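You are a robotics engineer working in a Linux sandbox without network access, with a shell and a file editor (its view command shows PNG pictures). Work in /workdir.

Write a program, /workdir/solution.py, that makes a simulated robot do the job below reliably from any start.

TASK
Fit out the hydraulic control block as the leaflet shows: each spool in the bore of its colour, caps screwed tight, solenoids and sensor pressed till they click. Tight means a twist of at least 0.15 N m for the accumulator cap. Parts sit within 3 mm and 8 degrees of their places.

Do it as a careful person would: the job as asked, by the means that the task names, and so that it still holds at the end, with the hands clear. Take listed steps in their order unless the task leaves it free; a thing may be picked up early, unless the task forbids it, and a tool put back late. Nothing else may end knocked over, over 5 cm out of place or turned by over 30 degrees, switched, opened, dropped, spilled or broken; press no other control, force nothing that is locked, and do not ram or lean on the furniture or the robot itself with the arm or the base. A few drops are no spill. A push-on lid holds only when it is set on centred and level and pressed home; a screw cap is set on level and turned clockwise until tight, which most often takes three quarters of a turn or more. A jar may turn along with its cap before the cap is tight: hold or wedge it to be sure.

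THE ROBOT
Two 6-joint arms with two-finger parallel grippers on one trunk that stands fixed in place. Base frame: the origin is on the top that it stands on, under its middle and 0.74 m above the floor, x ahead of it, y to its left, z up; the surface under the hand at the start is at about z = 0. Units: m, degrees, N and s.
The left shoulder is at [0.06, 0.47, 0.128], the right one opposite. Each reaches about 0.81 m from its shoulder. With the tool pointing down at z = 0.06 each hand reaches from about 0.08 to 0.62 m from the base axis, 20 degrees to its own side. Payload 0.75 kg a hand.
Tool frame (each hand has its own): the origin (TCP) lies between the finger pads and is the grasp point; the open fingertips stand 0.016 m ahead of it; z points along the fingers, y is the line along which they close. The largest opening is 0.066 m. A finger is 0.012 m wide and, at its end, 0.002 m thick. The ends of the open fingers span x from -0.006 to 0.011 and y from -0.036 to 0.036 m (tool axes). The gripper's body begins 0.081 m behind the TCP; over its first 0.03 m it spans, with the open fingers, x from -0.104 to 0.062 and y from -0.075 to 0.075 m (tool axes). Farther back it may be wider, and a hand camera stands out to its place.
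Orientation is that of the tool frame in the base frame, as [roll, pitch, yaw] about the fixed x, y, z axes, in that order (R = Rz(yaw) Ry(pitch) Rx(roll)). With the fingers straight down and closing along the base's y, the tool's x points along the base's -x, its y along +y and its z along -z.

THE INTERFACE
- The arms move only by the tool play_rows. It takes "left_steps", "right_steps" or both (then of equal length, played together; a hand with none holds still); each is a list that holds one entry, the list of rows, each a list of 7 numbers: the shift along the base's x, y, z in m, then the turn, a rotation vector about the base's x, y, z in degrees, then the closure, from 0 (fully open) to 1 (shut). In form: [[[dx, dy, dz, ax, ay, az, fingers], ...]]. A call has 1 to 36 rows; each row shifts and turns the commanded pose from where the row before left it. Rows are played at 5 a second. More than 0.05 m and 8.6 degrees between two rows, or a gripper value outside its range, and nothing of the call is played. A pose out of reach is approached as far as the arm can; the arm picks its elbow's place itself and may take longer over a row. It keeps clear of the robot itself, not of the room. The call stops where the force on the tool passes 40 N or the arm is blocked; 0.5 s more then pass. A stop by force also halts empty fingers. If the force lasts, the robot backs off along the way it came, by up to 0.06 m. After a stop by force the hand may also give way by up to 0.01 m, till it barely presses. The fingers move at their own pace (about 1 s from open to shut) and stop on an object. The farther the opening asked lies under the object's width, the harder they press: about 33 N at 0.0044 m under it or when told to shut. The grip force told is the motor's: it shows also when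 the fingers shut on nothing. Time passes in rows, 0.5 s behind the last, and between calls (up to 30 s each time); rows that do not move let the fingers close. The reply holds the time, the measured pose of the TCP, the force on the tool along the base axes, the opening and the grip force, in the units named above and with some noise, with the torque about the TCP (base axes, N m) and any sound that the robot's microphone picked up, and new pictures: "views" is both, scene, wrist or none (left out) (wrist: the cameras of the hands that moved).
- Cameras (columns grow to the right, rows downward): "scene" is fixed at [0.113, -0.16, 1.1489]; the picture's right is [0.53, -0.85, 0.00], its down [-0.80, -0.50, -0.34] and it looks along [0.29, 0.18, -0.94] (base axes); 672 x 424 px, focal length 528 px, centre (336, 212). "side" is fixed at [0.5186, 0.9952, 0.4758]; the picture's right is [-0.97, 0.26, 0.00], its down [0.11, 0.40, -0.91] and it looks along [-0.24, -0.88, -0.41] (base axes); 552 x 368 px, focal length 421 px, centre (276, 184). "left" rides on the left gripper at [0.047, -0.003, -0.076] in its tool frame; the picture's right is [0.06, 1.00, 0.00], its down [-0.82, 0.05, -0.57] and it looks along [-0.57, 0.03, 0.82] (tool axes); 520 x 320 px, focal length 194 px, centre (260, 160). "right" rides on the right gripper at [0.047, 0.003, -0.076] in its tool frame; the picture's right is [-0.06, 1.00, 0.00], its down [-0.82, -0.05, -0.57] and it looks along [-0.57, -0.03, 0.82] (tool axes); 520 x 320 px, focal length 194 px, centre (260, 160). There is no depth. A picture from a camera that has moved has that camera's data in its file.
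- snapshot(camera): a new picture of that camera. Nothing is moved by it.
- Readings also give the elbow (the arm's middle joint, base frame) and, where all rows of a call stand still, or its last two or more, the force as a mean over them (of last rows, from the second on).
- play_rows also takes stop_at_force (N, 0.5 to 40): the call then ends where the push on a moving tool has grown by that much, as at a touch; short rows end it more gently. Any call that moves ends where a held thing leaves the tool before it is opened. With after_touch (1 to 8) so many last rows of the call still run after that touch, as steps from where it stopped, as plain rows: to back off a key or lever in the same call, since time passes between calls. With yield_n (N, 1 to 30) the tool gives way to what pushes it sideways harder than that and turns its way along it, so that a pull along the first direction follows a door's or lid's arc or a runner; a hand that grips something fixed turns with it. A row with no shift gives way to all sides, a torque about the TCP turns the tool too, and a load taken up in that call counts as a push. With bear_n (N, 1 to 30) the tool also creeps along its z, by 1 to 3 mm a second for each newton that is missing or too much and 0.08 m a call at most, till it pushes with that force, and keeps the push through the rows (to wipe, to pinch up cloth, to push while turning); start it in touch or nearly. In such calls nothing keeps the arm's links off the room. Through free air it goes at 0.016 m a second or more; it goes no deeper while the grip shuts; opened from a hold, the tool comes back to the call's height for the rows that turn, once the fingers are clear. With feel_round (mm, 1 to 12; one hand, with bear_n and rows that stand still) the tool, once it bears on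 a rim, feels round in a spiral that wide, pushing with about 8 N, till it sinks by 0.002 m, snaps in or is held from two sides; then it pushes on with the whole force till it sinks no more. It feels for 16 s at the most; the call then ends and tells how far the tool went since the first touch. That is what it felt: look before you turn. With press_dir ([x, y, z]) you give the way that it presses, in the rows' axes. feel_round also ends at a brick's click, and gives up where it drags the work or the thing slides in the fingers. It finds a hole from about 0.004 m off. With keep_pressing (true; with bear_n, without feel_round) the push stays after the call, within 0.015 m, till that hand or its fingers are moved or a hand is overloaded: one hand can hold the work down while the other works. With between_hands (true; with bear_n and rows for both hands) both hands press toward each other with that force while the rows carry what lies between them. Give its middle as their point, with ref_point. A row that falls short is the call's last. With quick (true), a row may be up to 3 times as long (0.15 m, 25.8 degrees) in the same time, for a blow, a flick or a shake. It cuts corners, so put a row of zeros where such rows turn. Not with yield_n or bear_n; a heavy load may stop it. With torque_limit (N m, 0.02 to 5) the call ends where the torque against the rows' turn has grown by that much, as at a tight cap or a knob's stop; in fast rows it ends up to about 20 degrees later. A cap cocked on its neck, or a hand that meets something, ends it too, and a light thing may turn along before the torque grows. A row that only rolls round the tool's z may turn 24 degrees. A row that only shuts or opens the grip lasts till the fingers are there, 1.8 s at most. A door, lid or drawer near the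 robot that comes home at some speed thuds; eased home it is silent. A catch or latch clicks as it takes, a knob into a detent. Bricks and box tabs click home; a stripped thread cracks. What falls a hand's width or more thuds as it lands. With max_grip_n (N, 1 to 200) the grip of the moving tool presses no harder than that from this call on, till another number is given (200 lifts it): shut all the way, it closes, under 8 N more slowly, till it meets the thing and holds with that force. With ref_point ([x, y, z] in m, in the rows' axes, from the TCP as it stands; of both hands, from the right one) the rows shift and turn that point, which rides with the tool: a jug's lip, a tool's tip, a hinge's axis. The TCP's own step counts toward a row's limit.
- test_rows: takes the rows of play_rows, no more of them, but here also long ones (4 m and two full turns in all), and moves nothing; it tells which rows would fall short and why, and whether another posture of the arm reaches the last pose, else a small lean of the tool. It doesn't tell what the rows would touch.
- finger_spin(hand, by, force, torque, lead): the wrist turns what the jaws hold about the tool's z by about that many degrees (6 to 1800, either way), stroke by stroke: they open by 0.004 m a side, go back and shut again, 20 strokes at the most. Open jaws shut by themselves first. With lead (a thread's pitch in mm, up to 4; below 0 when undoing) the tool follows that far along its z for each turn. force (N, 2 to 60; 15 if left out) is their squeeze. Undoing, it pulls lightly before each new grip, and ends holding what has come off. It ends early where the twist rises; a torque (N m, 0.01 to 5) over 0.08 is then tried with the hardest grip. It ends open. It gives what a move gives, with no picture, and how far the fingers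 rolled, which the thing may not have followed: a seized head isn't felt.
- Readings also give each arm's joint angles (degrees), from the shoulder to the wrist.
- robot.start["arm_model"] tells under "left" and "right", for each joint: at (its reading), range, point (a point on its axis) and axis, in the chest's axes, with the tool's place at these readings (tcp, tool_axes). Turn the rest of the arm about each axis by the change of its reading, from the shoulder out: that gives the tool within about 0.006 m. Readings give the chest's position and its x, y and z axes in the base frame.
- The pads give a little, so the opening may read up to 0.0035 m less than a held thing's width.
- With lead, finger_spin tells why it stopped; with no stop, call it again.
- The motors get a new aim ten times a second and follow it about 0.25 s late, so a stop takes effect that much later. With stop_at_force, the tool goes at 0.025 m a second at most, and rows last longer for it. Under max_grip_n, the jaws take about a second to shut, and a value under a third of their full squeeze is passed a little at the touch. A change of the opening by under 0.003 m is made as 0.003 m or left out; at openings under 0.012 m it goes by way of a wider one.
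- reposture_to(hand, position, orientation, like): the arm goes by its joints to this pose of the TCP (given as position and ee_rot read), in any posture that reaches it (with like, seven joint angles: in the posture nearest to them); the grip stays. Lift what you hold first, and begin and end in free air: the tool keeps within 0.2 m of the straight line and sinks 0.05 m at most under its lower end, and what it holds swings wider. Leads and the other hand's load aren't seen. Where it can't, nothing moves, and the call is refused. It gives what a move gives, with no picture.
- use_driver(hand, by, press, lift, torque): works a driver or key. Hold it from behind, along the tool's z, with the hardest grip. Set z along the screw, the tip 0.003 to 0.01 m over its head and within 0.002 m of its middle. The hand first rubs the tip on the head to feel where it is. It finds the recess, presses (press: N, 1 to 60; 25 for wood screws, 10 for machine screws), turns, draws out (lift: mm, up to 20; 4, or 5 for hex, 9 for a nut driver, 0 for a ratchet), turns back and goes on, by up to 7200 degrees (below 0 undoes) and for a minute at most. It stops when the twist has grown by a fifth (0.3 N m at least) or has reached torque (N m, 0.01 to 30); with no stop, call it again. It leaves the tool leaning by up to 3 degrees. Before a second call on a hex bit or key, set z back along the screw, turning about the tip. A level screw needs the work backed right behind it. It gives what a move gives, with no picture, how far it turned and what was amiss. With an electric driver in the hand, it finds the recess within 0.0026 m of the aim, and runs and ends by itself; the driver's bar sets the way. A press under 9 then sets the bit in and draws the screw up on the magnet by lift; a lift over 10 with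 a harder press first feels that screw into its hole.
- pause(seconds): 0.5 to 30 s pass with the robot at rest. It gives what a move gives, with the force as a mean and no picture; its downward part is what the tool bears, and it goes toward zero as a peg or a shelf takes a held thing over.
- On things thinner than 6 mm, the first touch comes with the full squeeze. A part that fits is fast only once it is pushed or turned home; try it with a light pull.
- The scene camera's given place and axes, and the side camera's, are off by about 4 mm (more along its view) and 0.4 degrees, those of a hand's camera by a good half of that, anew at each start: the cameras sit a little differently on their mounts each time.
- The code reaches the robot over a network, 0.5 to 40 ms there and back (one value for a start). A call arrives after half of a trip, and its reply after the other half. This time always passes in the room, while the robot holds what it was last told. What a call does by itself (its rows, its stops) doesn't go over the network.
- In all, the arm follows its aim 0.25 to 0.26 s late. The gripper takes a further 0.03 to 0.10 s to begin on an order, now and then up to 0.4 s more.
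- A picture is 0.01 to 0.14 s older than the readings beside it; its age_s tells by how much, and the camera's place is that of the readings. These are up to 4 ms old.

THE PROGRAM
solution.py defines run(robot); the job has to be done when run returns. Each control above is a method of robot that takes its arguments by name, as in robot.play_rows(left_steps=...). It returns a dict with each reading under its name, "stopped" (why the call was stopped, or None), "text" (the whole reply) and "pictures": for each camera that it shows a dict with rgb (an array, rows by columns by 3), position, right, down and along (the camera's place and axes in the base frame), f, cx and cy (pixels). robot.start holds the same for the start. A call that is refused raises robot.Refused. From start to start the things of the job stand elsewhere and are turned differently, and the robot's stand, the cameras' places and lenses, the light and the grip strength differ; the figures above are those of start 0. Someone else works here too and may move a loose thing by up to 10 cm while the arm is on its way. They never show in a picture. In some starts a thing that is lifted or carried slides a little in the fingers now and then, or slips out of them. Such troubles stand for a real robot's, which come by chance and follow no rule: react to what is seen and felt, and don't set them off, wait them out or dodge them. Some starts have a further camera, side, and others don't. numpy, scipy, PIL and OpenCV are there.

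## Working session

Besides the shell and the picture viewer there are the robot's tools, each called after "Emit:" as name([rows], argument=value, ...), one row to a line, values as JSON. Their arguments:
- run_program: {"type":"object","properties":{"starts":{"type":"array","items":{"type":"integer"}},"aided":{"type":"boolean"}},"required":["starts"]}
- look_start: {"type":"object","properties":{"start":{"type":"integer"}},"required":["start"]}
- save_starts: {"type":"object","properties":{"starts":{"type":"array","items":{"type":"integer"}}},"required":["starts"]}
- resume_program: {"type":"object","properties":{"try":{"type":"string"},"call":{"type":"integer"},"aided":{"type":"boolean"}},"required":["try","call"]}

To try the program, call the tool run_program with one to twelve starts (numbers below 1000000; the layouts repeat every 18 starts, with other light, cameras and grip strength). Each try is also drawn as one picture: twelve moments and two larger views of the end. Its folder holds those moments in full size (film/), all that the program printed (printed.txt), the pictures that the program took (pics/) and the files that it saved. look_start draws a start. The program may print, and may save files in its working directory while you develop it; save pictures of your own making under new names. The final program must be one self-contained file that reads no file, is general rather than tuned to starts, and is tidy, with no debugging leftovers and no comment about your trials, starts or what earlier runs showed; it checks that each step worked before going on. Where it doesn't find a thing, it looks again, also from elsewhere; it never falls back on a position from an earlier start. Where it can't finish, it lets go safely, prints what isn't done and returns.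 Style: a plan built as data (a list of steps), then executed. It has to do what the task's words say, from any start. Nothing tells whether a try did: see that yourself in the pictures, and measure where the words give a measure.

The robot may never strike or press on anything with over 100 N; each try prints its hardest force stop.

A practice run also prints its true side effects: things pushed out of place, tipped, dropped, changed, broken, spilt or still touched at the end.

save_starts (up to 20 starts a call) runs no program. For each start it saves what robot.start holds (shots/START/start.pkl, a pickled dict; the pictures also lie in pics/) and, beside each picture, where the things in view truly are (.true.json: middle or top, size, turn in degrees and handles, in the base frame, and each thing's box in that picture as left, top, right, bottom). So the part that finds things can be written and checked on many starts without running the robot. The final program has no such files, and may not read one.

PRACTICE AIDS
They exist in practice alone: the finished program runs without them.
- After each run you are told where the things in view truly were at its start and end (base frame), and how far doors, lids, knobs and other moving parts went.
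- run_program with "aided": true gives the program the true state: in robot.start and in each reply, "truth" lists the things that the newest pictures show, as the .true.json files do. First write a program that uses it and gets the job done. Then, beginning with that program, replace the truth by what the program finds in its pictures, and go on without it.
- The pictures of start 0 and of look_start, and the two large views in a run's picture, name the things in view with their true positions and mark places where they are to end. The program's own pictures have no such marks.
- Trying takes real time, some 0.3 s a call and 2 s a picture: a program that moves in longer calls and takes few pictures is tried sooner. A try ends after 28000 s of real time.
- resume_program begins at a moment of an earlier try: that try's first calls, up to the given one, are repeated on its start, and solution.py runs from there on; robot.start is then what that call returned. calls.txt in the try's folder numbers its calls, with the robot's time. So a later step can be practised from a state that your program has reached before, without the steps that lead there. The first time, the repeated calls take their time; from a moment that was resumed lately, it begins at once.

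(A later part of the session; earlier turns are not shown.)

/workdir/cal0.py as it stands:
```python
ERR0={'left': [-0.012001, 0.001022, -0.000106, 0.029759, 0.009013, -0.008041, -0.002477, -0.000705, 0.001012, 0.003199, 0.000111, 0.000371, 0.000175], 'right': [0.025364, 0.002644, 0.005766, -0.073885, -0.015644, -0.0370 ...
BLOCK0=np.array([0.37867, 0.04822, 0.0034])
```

```bash
cd /workdir && cat src/j_cell.py src/k_job.py
```

```text
# ---------------------------------------------------------------- the work cell

# Ways to look at a point: the tool's tilt in degrees and the row of the picture that shows the point.
GLANCES = ((0, 70), (20, 70), (45, 70), (0, 130), (0, 190), (-20, 130))


def nearest_first(start, postures):
    left, tour = list(postures), [start]
    while left:
        tour.append(left.pop(int(np.argmin([np.abs(q - tour[-1]).max() for q in left]))))
    return tour[1:]


def block_tour(arm, block, solids, count, seed):
    """Postures, as unlike as can be, from which the hand camera sees the block."""
    rng = np.random.default_rng(seed)
    shape, found = hand_shape(OPENING), []
    for _ in range(500):
        spot = on_block(block, [0.01, rng.uniform(-0.05, 0.05), BLOCK_TOP])
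        azimuth, tilt, distance, row = rng.uniform([-np.pi, 0, 0.15, 60], [np.pi, 42 * DEG, 0.25, 100])
        q = arm.solve(*arm.aim(spot, azimuth, tilt, distance, row))
        if q is not None and arm.room(q, shape, solids) > 0.03:
            found.append(q)
    if len(found) <= count:
        return found
    scaled, chosen = found / np.std(found, 0), [0]
    while len(chosen) < count:
        chosen.append(np.linalg.norm(scaled[:, None] - scaled[chosen], axis=-1).min(1).argmax())
    return [found[i] for i in chosen]


def bench_tour(arm, solids, swing=0.0):
    """Postures from which the hand camera sees the arm's half of the bench."""
    shape, found = hand_shape(OPENING), []
    for radius, tilt in ((0.19, -12), (0.3, -3), (0.4, 5), (0.48, 20)):
        for waist in (-50, -20, 10, 40, 68):
            azimuth = (waist * DEG - swing) * arm.kinematics.signs[0]
            spot = arm.kinematics.shoulder * [1, 1, 0] + radius * heading(azimuth)
            options = (arm.solve(spot + UP * z, tool_axes(azimuth, tilt * DEG)) for z in (0.19, 0.24, 0.3))
            q = next((q for q in options if q is not None and arm.room(q, shape, solids) > 0.025), None)
            if q is not None and abs(spot[1]) < 0.66:
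                found.append(q)
    return found


def lookouts(arm, point, solids, count, distances, taken=()):
    """Postures that show a point from close by and from directions unlike each other and those of the views taken."""
    shape, options = hand_shape(OPENING), []
    for azimuth, (tilt, row), distance in product(np.arange(0, 360, 30) * DEG, GLANCES, distances):
        position, axes = arm.aim(point, azimuth, tilt * DEG, distance, row)
        q = arm.solve(position, axes)
        if q is not None:
            eye = arm.calibration.camera(position, axes)[0]
            options.append((q, eye, strain(q, axes) + distance / 0.03 + 3 * unit(eye - point)[2]))
    if not options:
        return []
    postures, eyes, costs = map(np.array, zip(*options))
    sights = (eyes - point) / np.linalg.norm(eyes - point, axis=1, keepdims=True)
    costs += 20 * blocked(eyes, point + 0.03 * sights, solids)
    seen, chosen = [unit(view.position - point) for view in taken], []
    while len(chosen) < count and np.isfinite(costs).any():
        alike = sum(12 * np.clip((sights @ sight - 0.6) / 0.4, 0, 1) ** 2 for sight in seen)
        best = np.argmin(costs + alike + np.abs(postures - ([arm.joints] + chosen)[-1]).max(1))
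        costs[best] = np.inf
        if arm.room(postures[best], shape, solids + [CLUTTER]) > 8 * MM:
            chosen.append(postures[best])
            seen.append(sights[best])
    return chosen


class Cell:
    """The robot and what it knows of the things around it."""

    def __init__(self, robot):
        self.link = Link(robot)
        self.arms = [Arm(self.link, hand) for hand in HANDS]
        self.tall = robot_solids([arm.kinematics.shoulder for arm in self.arms])
        self.block, self.trays, self.casts = None, [], {}
        self.loose, self.fitted, self.close_ups = {}, {}, []
        self.margin = 25 * MM

    def mouth(self, bore):
        return on_block(self.block, BORES[bore])

    def solids(self, without=None):
        parts = (part for part in (*self.loose, *self.fitted.values()) if part is not without)
        return self.tall + self.trays + [solid for part in parts for solid in part.solids()]

    def move(self, arm, q):
        shape, solids = hand_shape(arm.gap, arm.load), self.solids()
        way = arm.route(q, shape, solids, self.margin) or arm.route(q, shape, solids, self.margin / 2)
        if way is None:
            raise NoWay(f"there is no free way for the {arm.hand} arm")
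        arm.follow(way)

    def park(self, arm):
        q = arm.kinematics.inverse(arm.kinematics.shoulder * [1, 0.96, 0] + [0.27, 0, 0.2], tool_axes(0))
        if np.abs(q - arm.joints).max() > 5 * DEG:
            self.move(arm, q)

    def travel(self, arm, q):
        """Takes one arm to a posture, with the other one out of the way."""
        for other in self.arms:
            if other is not arm:
                self.park(other)
        self.move(arm, q)

    def tour(self, arm, postures):
        """Pictures from those of the postures that the arm can get to."""
        arm.grip(OPENING)
        views = []
        for q in nearest_first(arm.joints, postures):
            try:
                self.travel(arm, q)
            except NoWay:
                continue
            views.append(arm.look())
        return views

    def labelled(self, view):
        return hide_furniture(label_pixels(view, self.casts[view.hand]), self.tall, self.trays, self.fitted.values())

    def spot_block(self):
        """The block's rough pose, as most of the cameras agree on it."""
        views = [View.of(picture) for picture in self.link.robot.start["pictures"].values()]
        for arm in self.arms:
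            self.park(arm)
        views += [View.of(self.link.call("snapshot", camera=camera)["pictures"][camera])
                  for camera in self.link.robot.start["pictures"] if camera not in HANDS]
        for arm in (None, *self.arms):
            if arm is not None:
                postures = (arm.solve(np.array([x, 0.3 * arm.kinematics.shoulder[1], 0.27]), tool_axes(0)) for x in (0.2, 0.35))
                views += self.tour(arm, [q for q in postures if q is not None])
            poses = np.array([pose for pose in map(find_block, views) if pose is not None]).reshape(-1, 3)
            agree = (np.abs(poses[:, None] - poses) < [0.035, 0.035, 0.25]).all(-1)
            if agree.sum(1).max(initial=0) >= 2:
                return np.median(poses[agree[agree.sum(1).argmax()]], 0)
        raise Trouble("the block wasn't found")

    def prepare(self):
        """Finds the block, calibrates the arms on it and maps the bench."""
        robot, views = self.tall, []
        self.block = self.spot_block()
        for seed in range(3):
            self.tall = robot + block_solids(self.block) + [leaflet_solid(self.block[0] + 0.14, self.block[1], 0, 0.8)]
            for arm in self.arms:
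                views += self.tour(arm, block_tour(arm, self.block, self.solids() + [CLUTTER], 12, seed))
            self.block, fixes, misses = calibrate({arm.hand: arm.calibration for arm in self.arms}, self.block, views)
            P('cal', self.block, len(fixes), misses)  # dev
            if all(sum(fix.view.hand == hand and miss < 5 for fix, miss in zip(fixes, misses)) >= 7 for hand in HANDS):
                break
        else:
            raise Trouble("the arms couldn't be calibrated on the block")
        for arm in self.arms[::-1]:
            views += self.tour(arm, bench_tour(arm, self.solids() + [CLUTTER]))
        self.casts = {hand: colour_cast([view for view in views if view.hand == hand]) for hand in HANDS}
        for view in views:
            label_pixels(view, self.casts[view.hand])
        self.trays = find_trays(views, self.block)
        self.tall = robot + block_solids(self.block) + (find_backdrop(views, self.block) or self.tall[-1:])
        self.margin = 12 * MM
        self.update(views, *self.bench)

    @property
    def bench(self):
        """The corners of the area where parts are looked for."""
        return np.array([-0.05, -0.68]), np.array([self.block[0] + 0.33, 0.68])

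    def update(self, views, low, high):
        """Takes the loose parts between two corners from these views. Returns those that it found."""
        views = [self.labelled(view) for view in views]
        self.loose = {part: share for part, share in self.loose.items()
                      if not ((part.centre[:2] > low) & (part.centre[:2] < high)).all() or not best_views(views, part.centre)}
        for view, part in product(views, self.loose):
            hide_part(view, part)
        found = dict(find_parts(views, low - 0.01, high + 0.01, self.trays))
        self.loose.update(found)
        P('   found', '; '.join('%s %s z%.2f s%.2f' % (p.kind.name, (p.centre * 1e3).round(), p.axis[2], s) for p, s in found.items()))  # dev
        return list(found)

    def inspect(self, arm, point, reach, count=2):
        """Looks closely at the bench around a point. Returns the parts found there."""
        distances = np.array([0.09, 0.12, 0.15]) + reach
        self.close_ups = self.tour(arm, lookouts(arm, point, self.solids(), count, distances))
        return self.update(self.close_ups, point[:2] - reach, point[:2] + reach) if self.close_ups else []

    def survey(self, swing):
        views = [view for arm in self.arms for view in self.tour(arm, bench_tour(arm, self.solids() + [CLUTTER], swing))]
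        self.update(views, *self.bench)

# ---------------------------------------------------------------- the job

ACCUMULATORS = ("left accumulator", "right accumulator")
# The leaflet's steps: what is done, with which part, at which bore.
PLAN = (
    *(("put in", "accumulator spring", bore) for bore in ACCUMULATORS),
    *(("put in", "piston", bore) for bore in ACCUMULATORS),
    *((action, "cap", bore) for bore in ACCUMULATORS for action in ("put in", "screw tight")),
    *(("put in", "valve spring", bore) for bore in COLOURS),
    *(("put in", f"{bore} spool", bore) for bore in COLOURS),
    *((action, "solenoid", bore) for bore in COLOURS for action in ("put in", "press home")),
    ("put in", "strainer", "strainer"),
    *((action, "sensor", "sensor") for action in ("put in", "press home")))
APPROACH, CHAMFER = 30 * MM, 1.5 * MM
# Where a bore is felt for, along the fingers and across them.
SEARCH = np.array([(0, 0), (0, 0), (2, 0), (-2, 0), (0, 1.5), (0, -1.5), (4, 0), (-4, 0)]) * MM
# The twist that a tight cap has to bear: the 0.15 N m asked for, the wrist's own friction and a reserve.
TIGHT = 0.27
STROKE = 150 * DEG
PRESSES = (10, 15, 20, 26, 33)


class Job:
    """Carries out the steps of a plan."""

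    def __init__(self, robot, plan):
        self.cell, self.steps = Cell(robot), list(plan)
        self.actions = {"put in": self.put_in, "screw tight": self.screw_tight, "press home": self.press_home}

    def candidates(self, kind):
        """The likeliest loose parts of a kind, no more than the plan still needs."""
        needed = sum(step[:2] == ("put in", kind.name) for step in self.steps)
        return sorted((part for part in self.cell.loose if part.kind == kind), key=self.cell.loose.get)[-needed:]

    def choose(self, kind, bore):
        """The way to go on with a part of this kind that has just been seen from close by."""
        cell, seen, surveys = self.cell, [], 0
        for _ in range(10):
            planner = Planner(cell.arms, kind, cell.mouth(bore), cell.solids)
            move = planner.plan(seen) or planner.plan([part for part in self.candidates(kind) if part not in seen])
            P('  plan', move and (move.take.arm.hand, (move.part.centre * 1e3).round(), lean_of(move.take.held), round(move.cost, 1), move.rest and move.rest.centre))  # dev
            if move is None:
                surveys += 1
                if surveys > 2:
                    break
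                cell.survey(surveys * 10 * DEG)
                seen = []
            elif move.part in seen:
                return move
            else:
                seen = self.find_again(move.take.arm, move.part)
        raise Trouble(f"no {kind.name} was found that a hand can take")

    def find_again(self, arm, part):
        """The parts of its kind that show where a part was. If none does, the bench around is searched."""
        seen = [other for other in self.cell.inspect(arm, part.centre, 0.035) if other.kind == part.kind]
        self.cell.loose.pop(part, None)
        if not seen:
            self.cell.inspect(arm, part.centre, 0.13, 5)
        return seen

    def pick(self, part, take):
        """Takes a part from the bench. Tells whether it was where it had been seen and is now in the hand."""
        cell, arm = self.cell, take.arm
        arm.grip(take.gap)
        cell.travel(arm, arm.solve(*take.over(APPROACH)))
        view = cell.labelled(arm.look())
        if not still_there(part, view):
            P('  NOT THERE')  # dev
            return False
        exact = polish(part, cell.close_ups + [view], cell.trays)
        goal = take.position + (exact.centre - part.centre) * [1, 1, 0.5] - UP * MM, take.axes
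        arm.glide(take.over(APPROACH), goal)
        held = exact.seen_from(*arm.pose)
        if arm.pose[0][2] - goal[0][2] < 5 * MM:
            arm.grip(0)
        P('  grip: polish', (exact.centre - part.centre) * 1e3, 'miss', (arm.pose[0] - goal[0] - UP * MM) * 1e3, 'gap', arm.gap)  # dev
        if arm.holds(part.kind):
            del cell.loose[part]
            axis = held.axis * np.sign(held.axis @ take.held.axis)
            arm.load = Part(part.kind, held.centre * [1, 0, 1], unit(axis * [1, 0, 1]))
        else:
            P('  NO HOLD')  # dev
            arm.grip(take.gap)
        arm.glide(goal, take.over(APPROACH))
        return arm.load is not None

    def line_up(self, arm, find_stance):
        """Carries the load over the place that `find_stance` has for it. Returns the stance there, or None."""
        for _ in range(3):
            stance = find_stance(arm.load)
            if stance is None:
                break
            self.cell.travel(arm, arm.solve(*stance.over(APPROACH)))
            if not arm.holds(arm.load.kind):
                raise Trouble(f"the {arm.load.kind.name} has left the hand")
            arm.load, fit = measure_held(arm.load, arm.look(), arm.calibration.camera(np.zeros(3), np.eye(3)))
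            P('  held', stance.held.centre * 1e3, lean_of(stance.held), '->', arm.load.centre * 1e3, lean_of(arm.load), 'fit %.0f' % fit, truth_in_hand(arm, arm.load))  # dev
            if np.linalg.norm(arm.load.rims() - stance.held.rims(), axis=1).max() < 2.5 * MM:
                return stance.corrected(arm.load)
        return None

    def set_down(self, arm, rest=None):
        """Lays the load on the bench, at the given place if that can be done."""
        cell, kind = self.cell, arm.load.kind
        axes = [UP] * (not kind.lies) + [heading(a) for a in np.arange(0, 360, 30) * DEG]
        spots = resting_places(kind, cell.solids(), arm.pose[0] * [1, 1, 0])[:12]
        for rest in [rest] * (rest is not None) + [Part.resting(kind, *spot[:2], axis) for axis in axes for spot in spots]:
            stance = self.line_up(arm, lambda held: best_stance(arm, held, rest, cell.solids()))
            if stance is not None:
                arm.glide(stance.over(APPROACH), stance.over(-MM))
                arm.grip(stance.gap)
                arm.load, cell.loose[rest] = None, 1.0
                arm.glide(stance.over(-MM), stance.over(APPROACH))
                return
        raise Trouble(f"there is no place to lay the {kind.name} down")

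    def fetch(self, kind, bore):
        """Takes a part, by way of a resting place where it must. Returns the arm that has it."""
        for _ in range(8):
            move = self.choose(kind, bore)
            if self.pick(move.part, move.take):
                if move.rest is None:
                    return move.take.arm
                self.set_down(move.take.arm, move.rest)
        raise Trouble(f"no {kind.name} could be taken")

    def enter(self, stance, mouth, offset):
        """Lowers the foot of the load into a bore, aiming so far beside its middle. Tells whether it went in."""
        arm, foot, depth = stance.arm, stance.held.point(0), entry_depth(stance.held)
        q = arm.calibration.joints(stance.position + offset + UP * (depth - CHAMFER), stance.axes)
        arm.follow([arm.swung(q, foot, mouth[2] + 12 * MM)[0]])
        arm.centre(foot, mouth + offset - UP * CHAMFER)
        for goal in (5 * MM, depth) if depth > 7.5 * MM else (depth,):
            for push in (0, 2 * MM, 4 * MM):
                arm.swing(foot, mouth[2] - goal - push)
                P('   down %.1f' % (goal * 1e3), (arm.place(foot) - mouth) * 1e3)  # dev
                if arm.place(foot)[2] < mouth[2] - goal + 1.8 * MM:
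                    break
            else:
                return depth < 2 * CHAMFER
        return True

    def let_go(self, stance):
        """Opens the hand on an entered part. One that should sink is felt for, and is held again if it has stuck."""
        arm, kind = stance.arm, stance.held.kind
        arm.grip(stance.gap)
        if kind.seat is None:
            arm.grip(0)
            if arm.holds(kind):
                P('  STUCK', arm.gap)  # dev
                return
            P('  after', arm.gap) if arm.gap > 0.001 else 0  # dev
            arm.grip(stance.gap)
        arm.load = None

    def put_in(self, kind, bore):
        cell, mouth = self.cell, self.cell.mouth(bore)
        arm = self.fetch(kind, bore)
        for forth, aside in SEARCH:
            stance = self.line_up(arm, lambda held: entry_stance(arm, held, mouth, cell.solids()))
            if stance is None:
                break
            across = unit(stance.axes[:, 1] * [1, 1, 0])
            cell.link.heard = ""
            if self.enter(stance, mouth, forth * np.cross(across, UP) + aside * across):
                self.let_go(stance)
            arm.glide(arm.pose, stance.over(APPROACH))
            if arm.load is None:
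                P('  truth', truth_near(arm, mouth))  # dev
                if kind.seat is not None:
                    cell.fitted[bore] = Part.entered(kind, mouth, kind.seat)
                    P('  height', height_over(cell.fitted[bore], arm.look()))  # dev
                return
        raise Trouble(f"the {kind.name} didn't go into its bore")

    def reach_fitted(self, bore, holds):
        """The best stance that has the part in a bore in one of these ways."""
        cell, part = self.cell, self.cell.fitted[bore]
        stance = cheapest(best_stance(arm, held, part, cell.solids(part)) for arm in cell.arms for held in holds)
        if stance is None:
            raise Trouble(f"no hand gets at the {part.kind.name}")
        return stance

    def screw_tight(self, kind, bore):
        """Turns a cap in strokes of the wrist. Each begins by trying whether the cap already bears the twist."""
        stance = self.reach_fitted(bore, [Part(kind, (PAD[2] + kind.seat + 5 * MM - kind.length / 2) * UP, -UP)])
        arm = stance.arm
        low, raised, high = (arm.rolled(arm.solve(*stance.over(height)), -STROKE) for height in (-MM, 5 * MM, APPROACH))
        arm.grip(stance.gap)
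        self.cell.travel(arm, high)
        for _ in range(9):
            arm.glide(arm.pose, arm.calibration.tool(low))
            arm.grip(0)
            P('  stroke', (arm.pose[0] - stance.position) * 1e3, arm.gap)  # dev
            if not arm.holds(kind):
                raise Trouble("the cap isn't on its bore")
            start = arm.joints
            for angle in (2.5, 5, 7.5, 10):
                arm.follow([arm.rolled(start, angle * DEG - STROKE)])
                P('    twist %.2f lag %.1f' % (arm.twist, angle - 150 - arm.joints[5] * arm.kinematics.signs[5] / DEG)) if arm.twist > 0.08 else 0  # dev
                if arm.twist > TIGHT:
                    arm.grip(stance.gap)
                    arm.glide(arm.pose, (stance.over(APPROACH)[0], arm.pose[1]))
                    P('  truth', truth_near(arm, self.cell.mouth(bore)), 'height', height_over(self.cell.fitted[bore], arm.look()))  # dev
                    return
            arm.play(arm.rows(arm.leading(ramp(arm.joints, arm.rolled(start, STROKE), 5 * DEG))), torque_limit=0.2)
            P('    rolled to %.0f' % (arm.joints[5] * arm.kinematics.signs[5] / DEG), (arm.pose[0] - stance.position) * 1e3, arm.gap)  # dev
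            arm.grip(stance.gap)
            arm.follow(ramp(arm.joints, raised, 7.5 * DEG))
        raise Trouble("the cap doesn't get tight")

    def press_home(self, kind, bore):
        """Presses on a part with the shut fingertips, harder and harder, till it clicks."""
        link, top = self.cell.link, self.cell.fitted[bore].point(kind.length)
        stance = self.reach_fitted(bore, [in_hand(replace(kind, grip=kind.length), lean) for lean in LEANS[:7]])
        arm, tip = stance.arm, PAD - [np.clip(30 * stance.axes[2, 0], -4.5, 4.5) * MM, 0, 0]
        arm.grip(0)
        self.cell.travel(arm, arm.swung(arm.solve(*stance.over(0)), tip, top[2] + APPROACH)[0])
        arm.swing(tip, top[2] + 15 * MM)
        arm.centre(tip, top)
        touch = arm.swung(arm.joints, tip, top[2])[0]
        for force in PRESSES:
            arm.press(touch, tip, force)
            P('  press', force, arm.hand, lean_of(stance.held), (arm.place(tip) - top) * 1e3, arm.read('ft_force'))  # dev
            if "snap" in link.heard:
                break
        arm.glide(arm.pose, stance.over(APPROACH))
        if "snap" not in link.heard:
            raise Trouble(f"the {kind.name} didn't click")

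    def free_hands(self):
        """Lifts the hands clear, lays down what they hold and looks for what they have lost."""
        cell = self.cell
        for arm in sorted(cell.arms, key=lambda arm: arm.load is None):
            lost = arm.load and not arm.holds(arm.load.kind) and arm.load.moved(*arm.pose)
            if lost or arm.load is None:
                arm.load = None
                arm.grip(min(arm.gap + 10 * MM, OPENING))
            if arm.command is None or arm.pose[0][2] < 0.14:
                arm.back_off(UP * APPROACH)
            if arm.load:
                self.set_down(arm)
            elif lost:
                P('  lost at', lost.centre * 1e3)  # dev
                if all(part.kind != lost.kind for part in cell.inspect(arm, lost.centre * [1, 1, 0] + UP * 0.01, 0.13, 5)):
                    cell.survey(0)

    def work(self):
        """Carries out the steps in their order, each until it has worked."""
        mishaps = 0
        while self.steps:
            action, name, bore = self.steps[0]
            try:
                if mishaps:
                    self.free_hands()
                checkpoint(self)  # dev
                self.actions[action](KINDS[name], bore)
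            except Trouble as trouble:
                P('TROUBLE', trouble)  # dev
                mishaps += 1
                if mishaps > 4:
                    raise
            else:
                self.steps, mishaps = self.steps[1:], 0

    def finish(self):
        for arm in self.cell.arms:
            self.cell.park(arm)
```

```bash
cd /workdir && cat dev.py build.py rl.py so.sh; ls runs | tail -30
```

```text
# ======== dev only
import pickle, base64, zlib, traceback
np.set_printoptions(precision=2,suppress=True,linewidth=200)
STATE=None;DEVPLAN=None;BUDGET=1300
class Rec:
    """wraps the robot and logs all calls"""
    def __init__(s,robot): s.r=robot; s.start=robot.start; s.Refused=robot.Refused; s.log=[]; s.states={}
    def __getattr__(s,n):
        def f(**k):
            if len(s.log)>BUDGET: raise KeyError('budget')
            r=getattr(s.r,n)(**k)
            s.log.append((n,'',k,{**r,'pictures':{c:{a:b for a,b in p.items() if a!='rgb'} for c,p in r.get('pictures',{}).items()}}))
            ex={a:b for a,b in r.items() if not a.startswith(('left_','right_','chest','left joints','right joints')) and a not in('text','pictures','truth','time_s','camera','stops so far') and b}
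            if ex and n!='snapshot': P('     !',n,str(ex)[:400])
            return r
        return f
    def save(s): pickle.dump((s.start,s.log),open('log.pkl','wb'));pickle.dump(s.states,open('states.pkl','wb'))
OUT=None;REC=None;T0=time.time()
def P(*a):
    global OUT
    OUT=OUT or open('out.txt','w');print('%4d'%len(REC.log),*a,file=OUT,flush=True)
def lean_of(h): return round(float(np.degrees(np.arctan2(-h.axis[0],-h.axis[2]))),1)
def last_truth(): return next((r.get('truth') for n,_,_,r in REC.log[::-1] if n=='snapshot'),None) or []
def truth_in_hand(arm,h):
    p,R=arm.pose;T=[t for t in last_truth() if h.kind.name in t['name']]
    if not T: return ''
    t=min(T,key=lambda t:np.linalg.norm(t['centre']-p));return 'true %s tilt %s (mine %.0f)'%((np.array(t['centre'])-p)@R*1e3,t.get('tilt'),np.degrees(np.arccos((R@h.axis)[2])))
def truth_near(arm,x):
    arm.look();return [(t['name'],((np.array(t['centre'])-x)*1e3).round(1).tolist(),t.get('tilt')) for t in last_truth() if 'centre' in t and np.hypot(*(t['centre']-x)[:2])<0.025]
def block_check(cell,arm,bore):
    v=arm.look();f=fine_fix(v,cell.block)
    if f is None: return 'no fix'
    b=v.position+v.axes@f.axes.T@(BORES[bore]-f.position);return 'fix %d %s'%(f.points,(b-cell.mouth(bore))*1e3)
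def dump(job):
    c=job.cell;so=lambda s:(s.centre,s.axes,s.half,s.rounding);pa=lambda p:(p.kind.name,p.centre,p.axis)
    return dict(steps=list(job.steps),block=c.block,tall=[so(s) for s in c.tall],trays=[so(s) for s in c.trays],casts=c.casts,loose=[(pa(p),s) for p,s in c.loose.items()],
      fitted={b:pa(p) for b,p in c.fitted.items()},arms=[(a.calibration.errors,a.calibration.mount,a.command,a.closure,dict(a.kinematics.__dict__)) for a in c.arms],cams=list(c.link.robot.start['pictures']))
def restore(job,d):
    c=job.cell;pa=lambda p:Part(KINDS[p[0]],*p[1:])
    job.steps=d['steps'];c.block=d['block'];c.tall=[Solid(*s) for s in d['tall']];c.trays=[Solid(*s) for s in d['trays']];c.casts=d['casts'];c.margin=12*MM
    c.loose={pa(p):s for p,s in d['loose']};c.fitted={b:pa(p) for b,p in d['fitted'].items()}
    for a,(e,m,cmd,cl,k) in zip(c.arms,d['arms']): a.kinematics.__dict__.update(k);a.calibration.set(e);a.calibration.mount=m;a.command=cmd;a.closure=cl
def checkpoint(job):
    REC.states[len(REC.log)]=dump(job);P('==',job.steps[0],'t%.0f real%.0f'%(job.cell.link.reply['time_s'],time.time()-T0));REC.save()
def run(robot):
    global REC
    REC=Rec(robot)
    if STATE:
        d,s0=pickle.loads(zlib.decompress(base64.b64decode(STATE)));REC.start={**s0,**{k:v for k,v in robot.start.items() if k not in('pictures','arm_model')}}
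    try:
        job=Job(REC,DEVPLAN or PLAN)
        if STATE: restore(job,d);job.steps=list(DEVPLAN or job.steps)
        else: job.cell.prepare()
        experiment(job)
    except Exception: P(traceback.format_exc()[-1200:]);print('EXC')
    finally: REC.save()
def experiment(job): job.work();job.finish();P('DONE real%.0f'%(time.time()-T0));print('DONE')
"""build.py [--final] [--from RUN CALL] tails..."""
import sys,glob,pickle,base64,zlib,numpy as np
a=sys.argv[1:];src=''.join(open(f).read() for f in sorted(glob.glob('src/*.py')))
if a[:1]==['--final']: src=''.join(l for l in src.splitlines(True) if not l.rstrip().endswith('# dev'))
else:
    src+=open('dev.py').read()
    if a[:1]==['--from']:
        d=pickle.load(open(f'runs/{a[1]}/states.pkl','rb'))[int(a[2])];s0=pickle.load(open(f'runs/{a[1]}/log.pkl','rb'))[0]
        s0={'arm_model':s0['arm_model'],'pictures':{c:{**p,'rgb':np.zeros((2,2,3),'u1')} for c,p in s0['pictures'].items()}}
        src+='STATE=%r\n'%base64.b64encode(zlib.compress(pickle.dumps((d,s0))));a=a[3:]
    for f in a: src+=open(f).read()
open('solution.py','w').write(src)
compile(src,'solution.py','exec')
"""offline helpers for runs made with dev.py"""
exec(open('/workdir/t_dbg.py').read().split("if __name__=='__main__':\n    ims")[0])
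exec(open('/workdir/dev.py').read().split("def run(robot)")[0])
from PIL import Image
def P(*a): print(*a)
class Run:
    def __init__(s,name):
        s.dir=glob.glob(f'/workdir/runs/{name}*')[0];s.start,s.log=pickle.load(open(s.dir+'/log.pkl','rb'));s.states=pickle.load(open(s.dir+'/states.pkl','rb'))
        s.files=sorted(glob.glob(s.dir+'/pics/*.png'))
    def job(s,call):
        class R: start=s.start;Refused=KeyError
        j=Job(R,PLAN);k=max([k for k in s.states if k<=call] or [min(s.states)]);restore(j,s.states[k]);j.cell.link.reply=s.reply(call);return j
    def reply(s,call): return next((r for n,_,_,r in s.log[:call][::-1] if 'left_position' in r),s.start)
    def snaps(s,a=0,b=9999): return [i+1 for i,(n,_,k,r) in enumerate(s.log) if n=='snapshot' and k['camera'] in HANDS and a<=i+1<=b]
    def pic(s,call):
        h=s.log[call-1][2]['camera'];o=[i for i in s.snaps() if s.log[i-1][2]['camera']==h];F=[f for f in s.files if f.endswith(f'_{h}.png')]
        F.sort(key=lambda f:int(f.split('/')[-1].split('_')[0]));return np.array(Image.open(F[len(F)-len(o)+o.index(call)]).convert('RGB'))
    def view(s,call,job=None):
        j=job or s.job(call);n,_,k,r=s.log[call-1];h=k['camera'];a=j.cell.arms[HANDS.index(h)];j.cell.link.reply=s.reply(call)
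        j.cell.link.call=lambda *x,**y:{'pictures':{h:{**r['pictures'][h],'rgb':s.pic(call)}}}
        v=j.cell.labelled(a.look());v.arm=a;v.job=j;v.truth=r.get('truth');return v

def zoom(v,parts,c=None,size=240,r=0.028):
    c=parts[0].centre if c is None else c;u=v.project(c);k=size/2/(v.f*r/((c-v.position)@v.axes[:,2]))
    g=(np.stack(np.meshgrid(np.arange(size),np.arange(size)),-1)-size/2)/k+u
    im=(255*(sample(np.ascontiguousarray(v.rgb),g,cv2.INTER_CUBIC)/255)**0.7).astype('u1')
    for p,col in zip(parts,[(255,0,255),(0,255,255),(255,255,0)]*9):
        for x in (v.project(edge_points(p,v.position)[0])-u)*k+size/2: cv2.circle(im,tuple((x*8).astype(int).tolist()),5,col,-1,cv2.LINE_AA,3)
    return im
def lab(v): return replace(v,rgb=PAL[v.labels].astype('u1'))
def pairs(V,parts,c=None,size=130,r=0.035): return [np.vstack([zoom(v,[],parts[0].centre if c is None else c,size,r),zoom(lab(v),parts,c,size,r)]) for v in V]
#!/bin/bash
# so.sh RUN [from] [to]
awk -v a=${2:-0} -v b=${3:-99999} '($1 ~ /^[0-9]+$/) && $1>=a && $1<=b' runs/$1*/out.txt | sed "s/np.float64//g; s/array//g; s/  */ /g; s/; the commanded pose is now the measured one.*//" | cut -c1-${W:-260}
007_start0
008_start0
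009_start1
009_start10
009_start13
009_start16
009_start4
009_start5
009_start7
009_start9
010_start0
011_start1
012_start0
013_start0
014_start0
015_start0
016_start0
017_start0
018_start0
019_start0
020_start0
021_start0
022_start0
022_start1
022_start2
022_start3
022_start4
022_start5
022_start6
022_start7
```

View /workdir/start0/pics/000_scene.png

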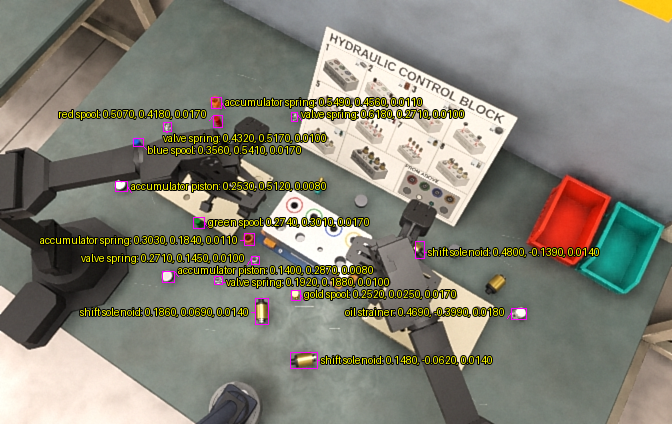

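```bash
cd /workdir && for s in 0 1 2 3 4 5 6 7; do echo "--- $s"; grep -E "==|TROUBLE|DONE" runs/022_start$s/out.txt | sed "s/('put in', //; s/accumulator/acc/g" | cut -c1-70 | awk '{printf "%s | ", $0} END {print ""}' | sed 's/  */ /g' | cut -c1-1300; done
```

```text
--- 0
 124 == 'acc spring', 'left acc') t214 real504 | 144 == 'acc spring', 'right acc') t288 real599 | 186 == 'piston', 'left acc') t394 real760 | 218 == 'piston', 'right acc') t465 real845 | 309 TROUBLE the piston didn't go into its bore | 317 == 'piston', 'right acc') t648 real1114 | 468 TROUBLE no piston was found that a hand can take | 469 == 'piston', 'right acc') t1071 real1613 | 619 TROUBLE no piston was found that a hand can take | 620 == 'piston', 'right acc') t1494 real2146 | 996 TROUBLE no piston was found that a hand can take | 998 == 'piston', 'right acc') t2530 real3361 | 1093 == 'cap', 'left acc') t2773 real3668 | 1107 TROUBLE the left arm was stopped: stopped in row 19 (left hand): | 1192 == 'cap', 'left acc') t2958 real3917 | 1229 == ('screw tight', 'cap', 'left acc') t3076 real4047 | def experiment(job): job.work();job.finish();P('DONE real%.0f'%(ti | 
--- 1
 124 == 'acc spring', 'left acc') t216 real514 | 160 == 'acc spring', 'right acc') t321 real647 | 184 == 'piston', 'left acc') t374 real731 | 243 == 'piston', 'right acc') t501 real893 | 299 == 'cap', 'left acc') t645 real1099 | 327 == ('screw tight', 'cap', 'left acc') t719 real1188 | 341 TROUBLE the cap isn't on its bore | 344 == ('screw tight', 'cap', 'left acc') t771 real1239 | 349 TROUBLE the cap isn't on its bore | 352 == ('screw tight', 'cap', 'left acc') t782 real1252 | 357 TROUBLE the cap isn't on its bore | 360 == ('screw tight', 'cap', 'left acc') t794 real1266 | 365 TROUBLE the cap isn't on its bore | 367 == ('screw tight',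 'cap', 'left acc') t804 real1278 | 372 TROUBLE the cap isn't on its bore | def experiment(job): job.work();job.finish();P('DONE real%.0f'%(ti | 
--- 2
 126 == 'acc spring', 'left acc') t229 real504 | 148 == 'acc spring', 'right acc') t305 real594 | 171 == 'piston', 'left acc') t358 real676 | 273 TROUBLE the piston didn't go into its bore | 281 == 'piston', 'left acc') t584 real1008 | 322 == 'piston', 'right acc') t707 real1162 | 360 == 'cap', 'left acc') t801 real1276 | 380 == ('screw tight', 'cap', 'left acc') t851 real1335 | 441 == 'cap', 'right acc') t1022 real1596 | 523 == ('screw tight', 'cap', 'right acc') t1203 real1847 | 578 == 'valve spring', 'red') t1361 real2089 | 633 == 'valve spring', 'green') t1477 real2269 | 655 == 'valve spring', 'blue') t1537 real2339 | 718 TROUBLE the left arm was stopped: None | 729 == 'valve spring', 'blue') t1695 real2564 | 754 == 'valve spring', 'gold') t1757 real2649 | 802 == 'red spool', 'red') t1875 real2814 | 839 == 'green spool', 'green') t1953 real2924 | 866 == 'blue spool', 'blue') t2020 real3020 | 891 == 'gold spool', 'gold') t2074 real3100 | 915 == 'solenoid', 'red') t2125 real3169 | 926 TROUBLE the right arm was stopped: stopped in row 9 (right hand): | 941 == 'solenoid', 'red') t2188 real3235 | 952 TROUBLE the right arm was stopped: stopped in row 10 (right hand) | 967 == 'solenoid', 'red') t2250 real3298 | 987 == ('press home', 'solenoid', 'red') t2293 real3346 | 997 == 'soleno
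--- 3
 125 == 'acc spring', 'left acc') t213 real441 | 148 == 'acc spring', 'right acc') t291 real536 | 182 == 'piston', 'left acc') t364 real651 | 284 == 'piston', 'right acc') t548 real926 | 308 == 'cap', 'left acc') t601 real1001 | 333 == ('screw tight', 'cap', 'left acc') t653 real1082 | 380 TROUBLE the cap isn't on its bore | 382 == ('screw tight', 'cap', 'left acc') t814 real1296 | 387 TROUBLE the cap isn't on its bore | 389 == ('screw tight', 'cap', 'left acc') t824 real1306 | 394 TROUBLE the cap isn't on its bore | 396 == ('screw tight', 'cap', 'left acc') t834 real1317 | 401 TROUBLE the cap isn't on its bore | 403 == ('screw tight', 'cap', 'left acc') t844 real1328 | 408 TROUBLE the cap isn't on its bore | def experiment(job): job.work();job.finish();P('DONE real%.0f'%(ti | 
--- 4
 125 == 'acc spring', 'left acc') t225 real495 | 148 == 'acc spring', 'right acc') t301 real595 | 175 == 'piston', 'left acc') t359 real677 | 273 TROUBLE the piston didn't go into its bore | 281 == 'piston', 'left acc') t560 real976 | 316 == 'piston', 'right acc') t650 real1106 | 370 == 'cap', 'left acc') t792 real1285 | 391 == ('screw tight', 'cap', 'left acc') t845 real1354 | 493 TROUBLE the cap doesn't get tight | 496 == ('screw tight', 'cap', 'left acc') t1177 real1759 | 516 == 'cap', 'right acc') t1214 real1812 | 669 == ('screw tight', 'cap', 'right acc') t1552 real2286 | 724 == 'valve spring', 'red') t1709 real2496 | 814 TROUBLE the valve spring didn't go into its bore | 822 == 'valve spring', 'red') t1905 real2814 | 843 == 'valve spring', 'green') t1958 real2886 | 867 == 'valve spring', 'blue') t2018 real2966 | 892 == 'valve spring', 'gold') t2078 real3058 | 939 == 'red spool', 'red') t2190 real3205 | 962 == 'green spool', 'green') t2243 real3269 | 1061 TROUBLE the green spool didn't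 go into its bore | 1070 == 'green spool', 'green') t2453 real3577 | 1098 == 'blue spool', 'blue') t2515 real3666 | 1188 TROUBLE the left arm was stopped: None | 1197 == 'blue spool', 'blue') t2710 real4001 | 1224 == 'gold spool', 'gold') t2774 real4082 | 1264 == 'solenoid', 'red') t2878 real41
--- 5
 124 == 'acc spring', 'left acc') t226 real497 | 144 == 'acc spring', 'right acc') t300 real585 | 169 == 'piston', 'left acc') t357 real668 | 238 == 'piston', 'right acc') t491 real860 | 264 == 'cap', 'left acc') t551 real946 | 287 == ('screw tight', 'cap', 'left acc') t601 real1025 | 360 == 'cap', 'right acc') t810 real1336 | 382 == ('screw tight', 'cap', 'right acc') t862 real1398 | 436 == 'valve spring', 'red') t1022 real1611 | 457 == 'valve spring', 'green') t1073 real1672 | 479 == 'valve spring', 'blue') t1120 real1734 | 579 TROUBLE the valve spring didn't go into its bore | 588 == 'valve spring', 'blue') t1336 real2076 | 609 == 'valve spring', 'gold') t1392 real2156 | 630 == 'red spool', 'red') t1440 real2215 | 632 TROUBLE the left arm was stopped: None | 634 == 'red spool', 'red') t1449 real2226 | 636 TROUBLE the left arm was stopped: None | 638 == 'red spool', 'red') t1454 real2233 | 640 TROUBLE the left arm was stopped: None | 641 == 'red spool', 'red') t1458 real2237 | 643 TROUBLE the left arm was stopped: None | 644 == 'red spool', 'red') t1462 real2242 | 646 TROUBLE the left arm was stopped: None | seen = [other for other in self.cell.inspect(arm, part.centre, 0.0 | 
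--- 6
 124 == 'acc spring', 'left acc') t216 real464 | 148 == 'acc spring', 'right acc') t300 real566 | 170 TROUBLE the acc spring didn't go into its bore | 177 == 'acc spring', 'right acc') t367 real663 | 203 == 'piston', 'left acc') t425 real750 | 260 == 'piston', 'right acc') t540 real908 | 320 == 'cap', 'left acc') t670 real1089 | 403 == ('screw tight', 'cap', 'left acc') t845 real1331 | 454 == 'cap', 'right acc') t996 real1536 | 566 TROUBLE no cap was found that a hand can take | 566 == 'cap', 'right acc') t1200 real1839 | 647 == ('screw tight', 'cap', 'right acc') t1399 real2114 | 703 == 'valve spring', 'red') t1563 real2372 | 728 == 'valve spring', 'green') t1629 real2447 | 825 TROUBLE the valve spring didn't go into its bore | 836 == 'valve spring', 'green') t1852 real2803 | 858 == 'valve spring', 'blue') t1908 real2877 | 899 == 'valve spring', 'gold') t1995 real3007 | 924 == 'red spool', 'red') t2057 real3104 | 1019 TROUBLE the red spool didn't go into its bore | 1027 == 'red spool', 'red') t2258 real3387 | 1117 TROUBLE the red spool didn't go into its bore | 1125 == 'red spool', 'red') t2456 real3709 | 1149 == 'green spool', 'green') t2509 real3778 | 1249 TROUBLE the green spool didn't go into its bore | 1257 == 'green spool', 'green') t2733 real4125 | 1285 == 'blue spool', '
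--- 7
 123 == 'acc spring', 'left acc') t214 real504 | 146 == 'acc spring', 'right acc') t293 real609 | 169 == 'piston', 'left acc') t338 real676 | 215 TROUBLE the piston didn't go into its bore | 224 == 'piston', 'left acc') t450 real862 | 349 == 'piston', 'right acc') t780 real1322 | 376 TROUBLE the piston didn't go into its bore | 383 == 'piston', 'right acc') t862 real1430 | 405 == 'cap', 'left acc') t909 real1489 | 448 == ('screw tight', 'cap', 'left acc') t1023 real1636 | 502 == 'cap', 'right acc') t1186 real1892 | 527 == ('screw tight', 'cap', 'right acc') t1240 real1972 | 552 TROUBLE the cap isn't on its bore | 554 == ('screw tight', 'cap', 'right acc') t1323 real2075 | 644 TROUBLE the left arm was stopped: stopped in row 21 (left hand): | 646 == ('screw tight', 'cap', 'right acc') t1600 real2501 | 656 == 'valve spring', 'red') t1618 real2523 | 682 == 'valve spring', 'green') t1672 real2600 | 704 == 'valve spring', 'blue') t1727 real2671 | 730 == 'valve spring', 'gold') t1784 real2760 | 755 == 'red spool', 'red') t1839 real2839 | 780 == 'green spool', 'green') t1888 real2909 | 815 == 'blue spool', 'blue') t1960 real3028 | 839 == 'gold spool', 'gold') t2011 real3108 | 938 TROUBLE the gold spool didn't go into its bore | 945 == 'gold spool', 'gold') t2199 real3420 | 967 == 'solen
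```

```bash
cd /workdir && grep -h "==" runs/017_start0/out.txt runs/018_start0/out.txt runs/020_start0/out.txt | head -12; for s in 0 1 2 3 4 5 6 7; do echo "--- $s"; grep -E "left the tool|lost at|thud|NOT THERE|NO HOLD" runs/022_start$s/out.txt | sed 's/  */ /g; s/; the commanded.*//' | cut -c1-200; done; ls runs/022_start2; sed -n 1,30p runs/022_start2/printed.txt | cut -c1-300
```

```text
   0 == ('set on', 'cap', 'left accumulator') t282 real0
  18 == ('screw tight', 'cap', 'left accumulator') t321 real64
  20 == ('drop in', 'valve spring', 'red') t324 real68
  43 == ('drop in', 'red spool', 'red') t374 real155
  69 == ('set on', 'solenoid', 'red') t424 real244
  85 == ('press home', 'solenoid', 'red') t468 real316
  87 == ('drop in', 'strainer', 'strainer') t470 real320
 116 == ('set on', 'sensor', 'sensor') t529 real421
 172 == ('press home', 'sensor', 'sensor') t688 real692
   0 == ('set on', 'cap', 'left accumulator') t282 real0
  41 == ('screw tight', 'cap', 'left accumulator') t380 real190
  49 == ('set on', 'solenoid', 'red') t527 real401
--- 0
 748 NO HOLD
 802 NO HOLD
 856 NO HOLD
1107 ! play_rows {'stopped': 'stopped in row 19 (left hand): the held thing left the tool
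1107 TROUBLE the left arm was stopped: stopped in row 19 (left hand): the held thing left the tool
1109 lost at [354.34 120.96 111.2 ]
1282 ! play_rows {'stopped': 'stopped in row 17 (left hand): the held thing left the tool
--- 1
--- 2
 926 ! play_rows {'stopped': 'stopped in row 9 (right hand): the held thing left the tool
 926 TROUBLE the right arm was stopped: stopped in row 9 (right hand): the held thing left the tool
 928 lost at [ 450.91 -396.85 43.93]
 952 ! play_rows {'stopped': 'stopped in row 10 (right hand): the held thing left the tool
 952 TROUBLE the right arm was stopped: stopped in row 10 (right hand): the held thing left the tool
 954 lost at [ 470.14 -398.18 44.93]
--- 3
--- 4
--- 5
 339 ! play_rows {'stopped': 'stopped in row 13 (left hand): the held thing left the tool
--- 6
--- 7
 413 NOT THERE
 641 ! play_rows {'stopped': 'stopped in row 21 (left hand): the held thing left the tool
1007 ! play_rows {'stopped': 'stopped in row 5 (left hand): the held thing left the tool
1007 TROUBLE the left arm was stopped: stopped in row 5 (left hand): the held thing left the tool
calls.txt
film
film.png
log.pkl
out.txt
pics
printed.txt
solution.py
states.pkl
EXC
```

```bash
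cd /workdir && cat t_dbg.py lib.py t_find.py | cut -c1-260; cat mont.py
```

```text
exec(open('t_find.py').read().split("if __name__")[0])
def outline(im,v,p,u0,k,col=(255,0,255)):
    for so in p.solids():
        for z in (-1,1):
            a=np.linspace(0,6.3,40);pts=so.centre+np.c_[np.cos(a)*so.half[0],np.sin(a)*so.half[0],0*a+z*so.half[2]]@so.axes.T
            cv2.polylines(im,[(((v.project(pts)-u0+0.5)*k-0.5)*8).astype('i4')],False,col,1,cv2.LINE_AA,3)
def crops(vs,c,parts=(),n=4,size=96,r=0.035):
    ims=[]
    for v in vs[:n]:
        u=v.project(c);h=int(v.f*r/((c-v.position)@v.axes[:,2]))+2;u0=u.round()-h;g=np.stack(np.meshgrid(np.arange(2*h+1),np.arange(2*h+1)),-1)+u0
        a=cv2.resize(sample(np.ascontiguousarray(v.rgb),g),(size,size),interpolation=cv2.INTER_CUBIC)
        l=cv2.resize(PAL[sample(v.labels,g,cv2.INTER_NEAREST,cv2.BORDER_CONSTANT)],(size,size),interpolation=cv2.INTER_NEAREST)
        for p in parts: outline(l,v,p,u0,size/(2*h+1))
        ims+=[a,l]
    return ims+[np.zeros((size,size,3),'u1')]*(2*n-len(ims))
def probe(V,tr,x,y):
    S=sightings(V,(x-0.04,y-0.04),(x+0.04,y+0.04));S=sorted(S,key=lambda s:np.hypot(*(s[0][:2]-[x,y])))
    c=np.array([x,y,0.01]);out=[]
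    if S and np.hypot(*(S[0][0][:2]-[x,y]))<0.03: c=S[0][0];print((x,y),c,(S[0][1]/S[0][1].sum()*100).round().astype(int))
    else: print((x,y),'no sighting')
    vs=best_views(V,c)
    for k in KINDS.values():
        for p in guesses(k,c,vs,tr):
            t=Template(p,vs);f,sh=t.score();out.append((f,sh,p))
    out.sort(key=lambda o:-o[0]);print('    ','; '.join('%s z%.1f f%.0f s%.2f'%(p.kind.name,p.axis[2],f,sh) for f,sh,p in out[:4]))
    return crops(vs,c,[o[2] for o in out[:1]])
if __name__=='__main__':
    ims=[]
    for s,L in eval(sys.argv[1]).items():
        b,V,T,tr,fur=prep(s)
        for x,y in L: ims+=probe(V,tr,x,y)
    mont(ims,16)
import glob,pickle
exec(''.join(open(f).read() for f in sorted(glob.glob('/workdir/src/*.py'))))
from mont import mont
np.set_printoptions(precision=2,suppress=True,linewidth=200)
class FakeLink:
    def __init__(s,r): s.reply=r
def loadrun(path,err=None):
    s,L=pickle.load(open(path+'/log.pkl','rb'));link=FakeLink(s);arms={h:Arm(link,h) for h in HANDS}
    if err:
        for h in HANDS: arms[h].calibration.set(pad(err[h]))
    V=[]
    for n,t,k,r in L:
        if 'left_position' in r: link.reply=r
        if n=='snapshot' and k['camera'] in HANDS:
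            link.call=lambda *a,**k:r
            v=arms[k['camera']].look();v.tag=t;v.reply=link.reply;v.truth=r.get('truth');V.append(v)
    return s,L,arms,V
def plane(v,o,ex,ey,w,h,ppm=6,grid=5):
    """picture of the plane through o; w,h half sizes in mm"""
    X,Y=np.meshgrid(np.arange(-w*ppm,w*ppm+1)/ppm*MM,-np.arange(-h*ppm,h*ppm+1)/ppm*MM)
    im=sample(np.ascontiguousarray(v.rgb),v.project(o+X[...,None]*ex+Y[...,None]*ey),cv2.INTER_CUBIC).copy()
    g=im.copy();g[::grid*ppm]=(255,255,0);g[:,::grid*ppm]=(255,255,0);im=(im*0.8+g*0.2).astype('u1')
    im[h*ppm,::3]=(255,0,255);im[::3,w*ppm]=(255,0,255)
    return im
exec(open('/workdir/cal0.py').read())
import json
def data(s):
    err,b=pickle.load(open(f'/workdir/runs/009_start{s}/cal.pkl','rb'))
    st,L,arms,V=loadrun(f'/workdir/runs/009_start{s}',err)
    T=[]
    for f in glob.glob(f'/workdir/shots/{s}/pics/*.true.json'):
        for t in json.load(open(f))['things']:
            if not any(u['centre']==t['centre'] for u in T): T.append(t)
    return b,V,T,arms
PAL=np.array([(40,0,60),(60,75,68),(200,170,120),(255,255,255),(160,160,170),(200,120,200),(0,0,0),(255,0,0),(255,130,0),(255,230,0),(0,200,0),(0,220,220),(0,60,255)],'u1')
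NAME={'accumulator piston':'piston','accumulator cap':'cap','oil strainer':'strainer','shift solenoid':'solenoid','pressure sensor':'sensor'}
def tparts(T):
    out=[]
    for t in T:
        k=KINDS.get(NAME.get(t['name'],t['name']));ti=t['tilt']*DEG
        if k: out.append(Part(k,np.array(t['centre']),heading(t['yaw']*DEG)*np.sin(ti)+UP*np.cos(ti)))
    return out
def labelled(V):
    for h in HANDS:
        c=colour_cast([v for v in V if v.hand==h])
        for v in V:
            if v.hand==h: label_pixels(v,c)
    return V
def wire(im,v,so,col=(255,0,255),k=1):
    c=np.array([[x,y,z] for x in(-1,1) for y in(-1,1) for z in(-1,1)])*so.half@so.axes.T+so.centre
    for i in range(8):
        for j in (1,2,4):
            if not i&j:
                u=v.project(np.linspace(c[i],c[i|j],30));u=u[u[:,0]>-9999]
                if len(u)>1: cv2.polylines(im,[((u+0.5)*k*8-4).astype('i4')],False,col,1,cv2.LINE_AA,3)
    return im
def pad(e): return np.array(e) if len(e)==17 else np.r_[e[:12],0,0,e[12],0,0]
exec(open('lib.py').read())
import sys
def prep(s):
    b,V,T,arms=data(s);labelled(V);tr=find_trays(V,b);bk=find_backdrop(V,b)
    fur=bk+block_solids(b)+robot_solids([a.kinematics.shoulder for a in arms.values()])
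    for v in V: hide_furniture(v,fur,tr)
    return b,V,T,tr,fur
def align(F,PP):
    X=np.array([p.centre for p in PP]);Y=np.array([f.centre for f,_ in F]);R=np.eye(3);t=np.zeros(3)
    for lim in (0.016,0.005,0.004):
        Z=X@R.T+t;D=np.linalg.norm(Z[:,None]-Y,axis=-1);ok=D.min(1)<lim;A,B=X[ok],Y[D.argmin(1)][ok];a,b=A-A.mean(0),B-B.mean(0)
        R=rot_z(np.arctan2((a[:,0]*b[:,1]-a[:,1]*b[:,0]).sum(),(a[:,:2]*b[:,:2]).sum()));t=(B.mean(0)-R@A.mean(0))*[1,1,0]
    print('  rms',np.sqrt(((A@R.T+t-B)**2).mean(0))*1e3,ok.sum(),end='')
    return [p.moved(t,R) for p in PP]
def report(F,T):
    PP=align(F,tparts(T));used=set();out=[]
    for p in PP:
        if not F: break
        i=int(np.argmin([np.linalg.norm(f.centre-p.centre) for f,_ in F]));f,sh=F[i];d=(f.centre-p.centre)*1e3
        if np.linalg.norm(d)>12: out.append(f'MISS {p.kind.name} {p.centre}');continue
        used.add(i);ang=np.degrees(np.arccos(min(1,abs(f.axis@p.axis))))
        if f.kind!=p.kind or np.linalg.norm(d)>3.5 or ang>7 or sh<0.4: out.append(f'{p.kind.name}->{f.kind.name if f.kind!=p.kind else ""} d{d.round()} a{ang:.0f}(z{p.axis[2]:.2f}/{f.axis[2]:.2f}) {p.centre[:2]} s{sh:.2f}')
    print('  '+'; '.join(out));print('   rest:','; '.join(f'{f.kind.name[:7]} {f.centre[:2]} z{f.axis[2]:.1f} s{sh:.2f}' for i,(f,sh) in enumerate(F) if i not in used))
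if __name__=='__main__':
  for s in map(int,sys.argv[1:]):
    b,V,T,tr,fur=prep(s);t=time.time()
    F=find_parts(V,(-0.05,-0.68),(b[0]+0.33,0.68),tr);print(s,len(F),'%.0fs'%(time.time()-t));report(F,T)
from PIL import Image
import numpy as np
def mont(ims,cols,path='v/a.png',scale=1):
    ims=[Image.fromarray(i) if isinstance(i,np.ndarray) else (Image.open(i) if isinstance(i,str) else i) for i in ims]
    if scale!=1: ims=[i.resize((int(i.width*scale),int(i.height*scale)),Image.BICUBIC) for i in ims]
    w=max(i.width for i in ims);h=max(i.height for i in ims)
    W=Image.new('RGB',(w*cols,h*((len(ims)+cols-1)//cols)))
    for k,i in enumerate(ims): W.paste(i,(w*(k%cols),h*(k//cols)))
    W.save(path)
```

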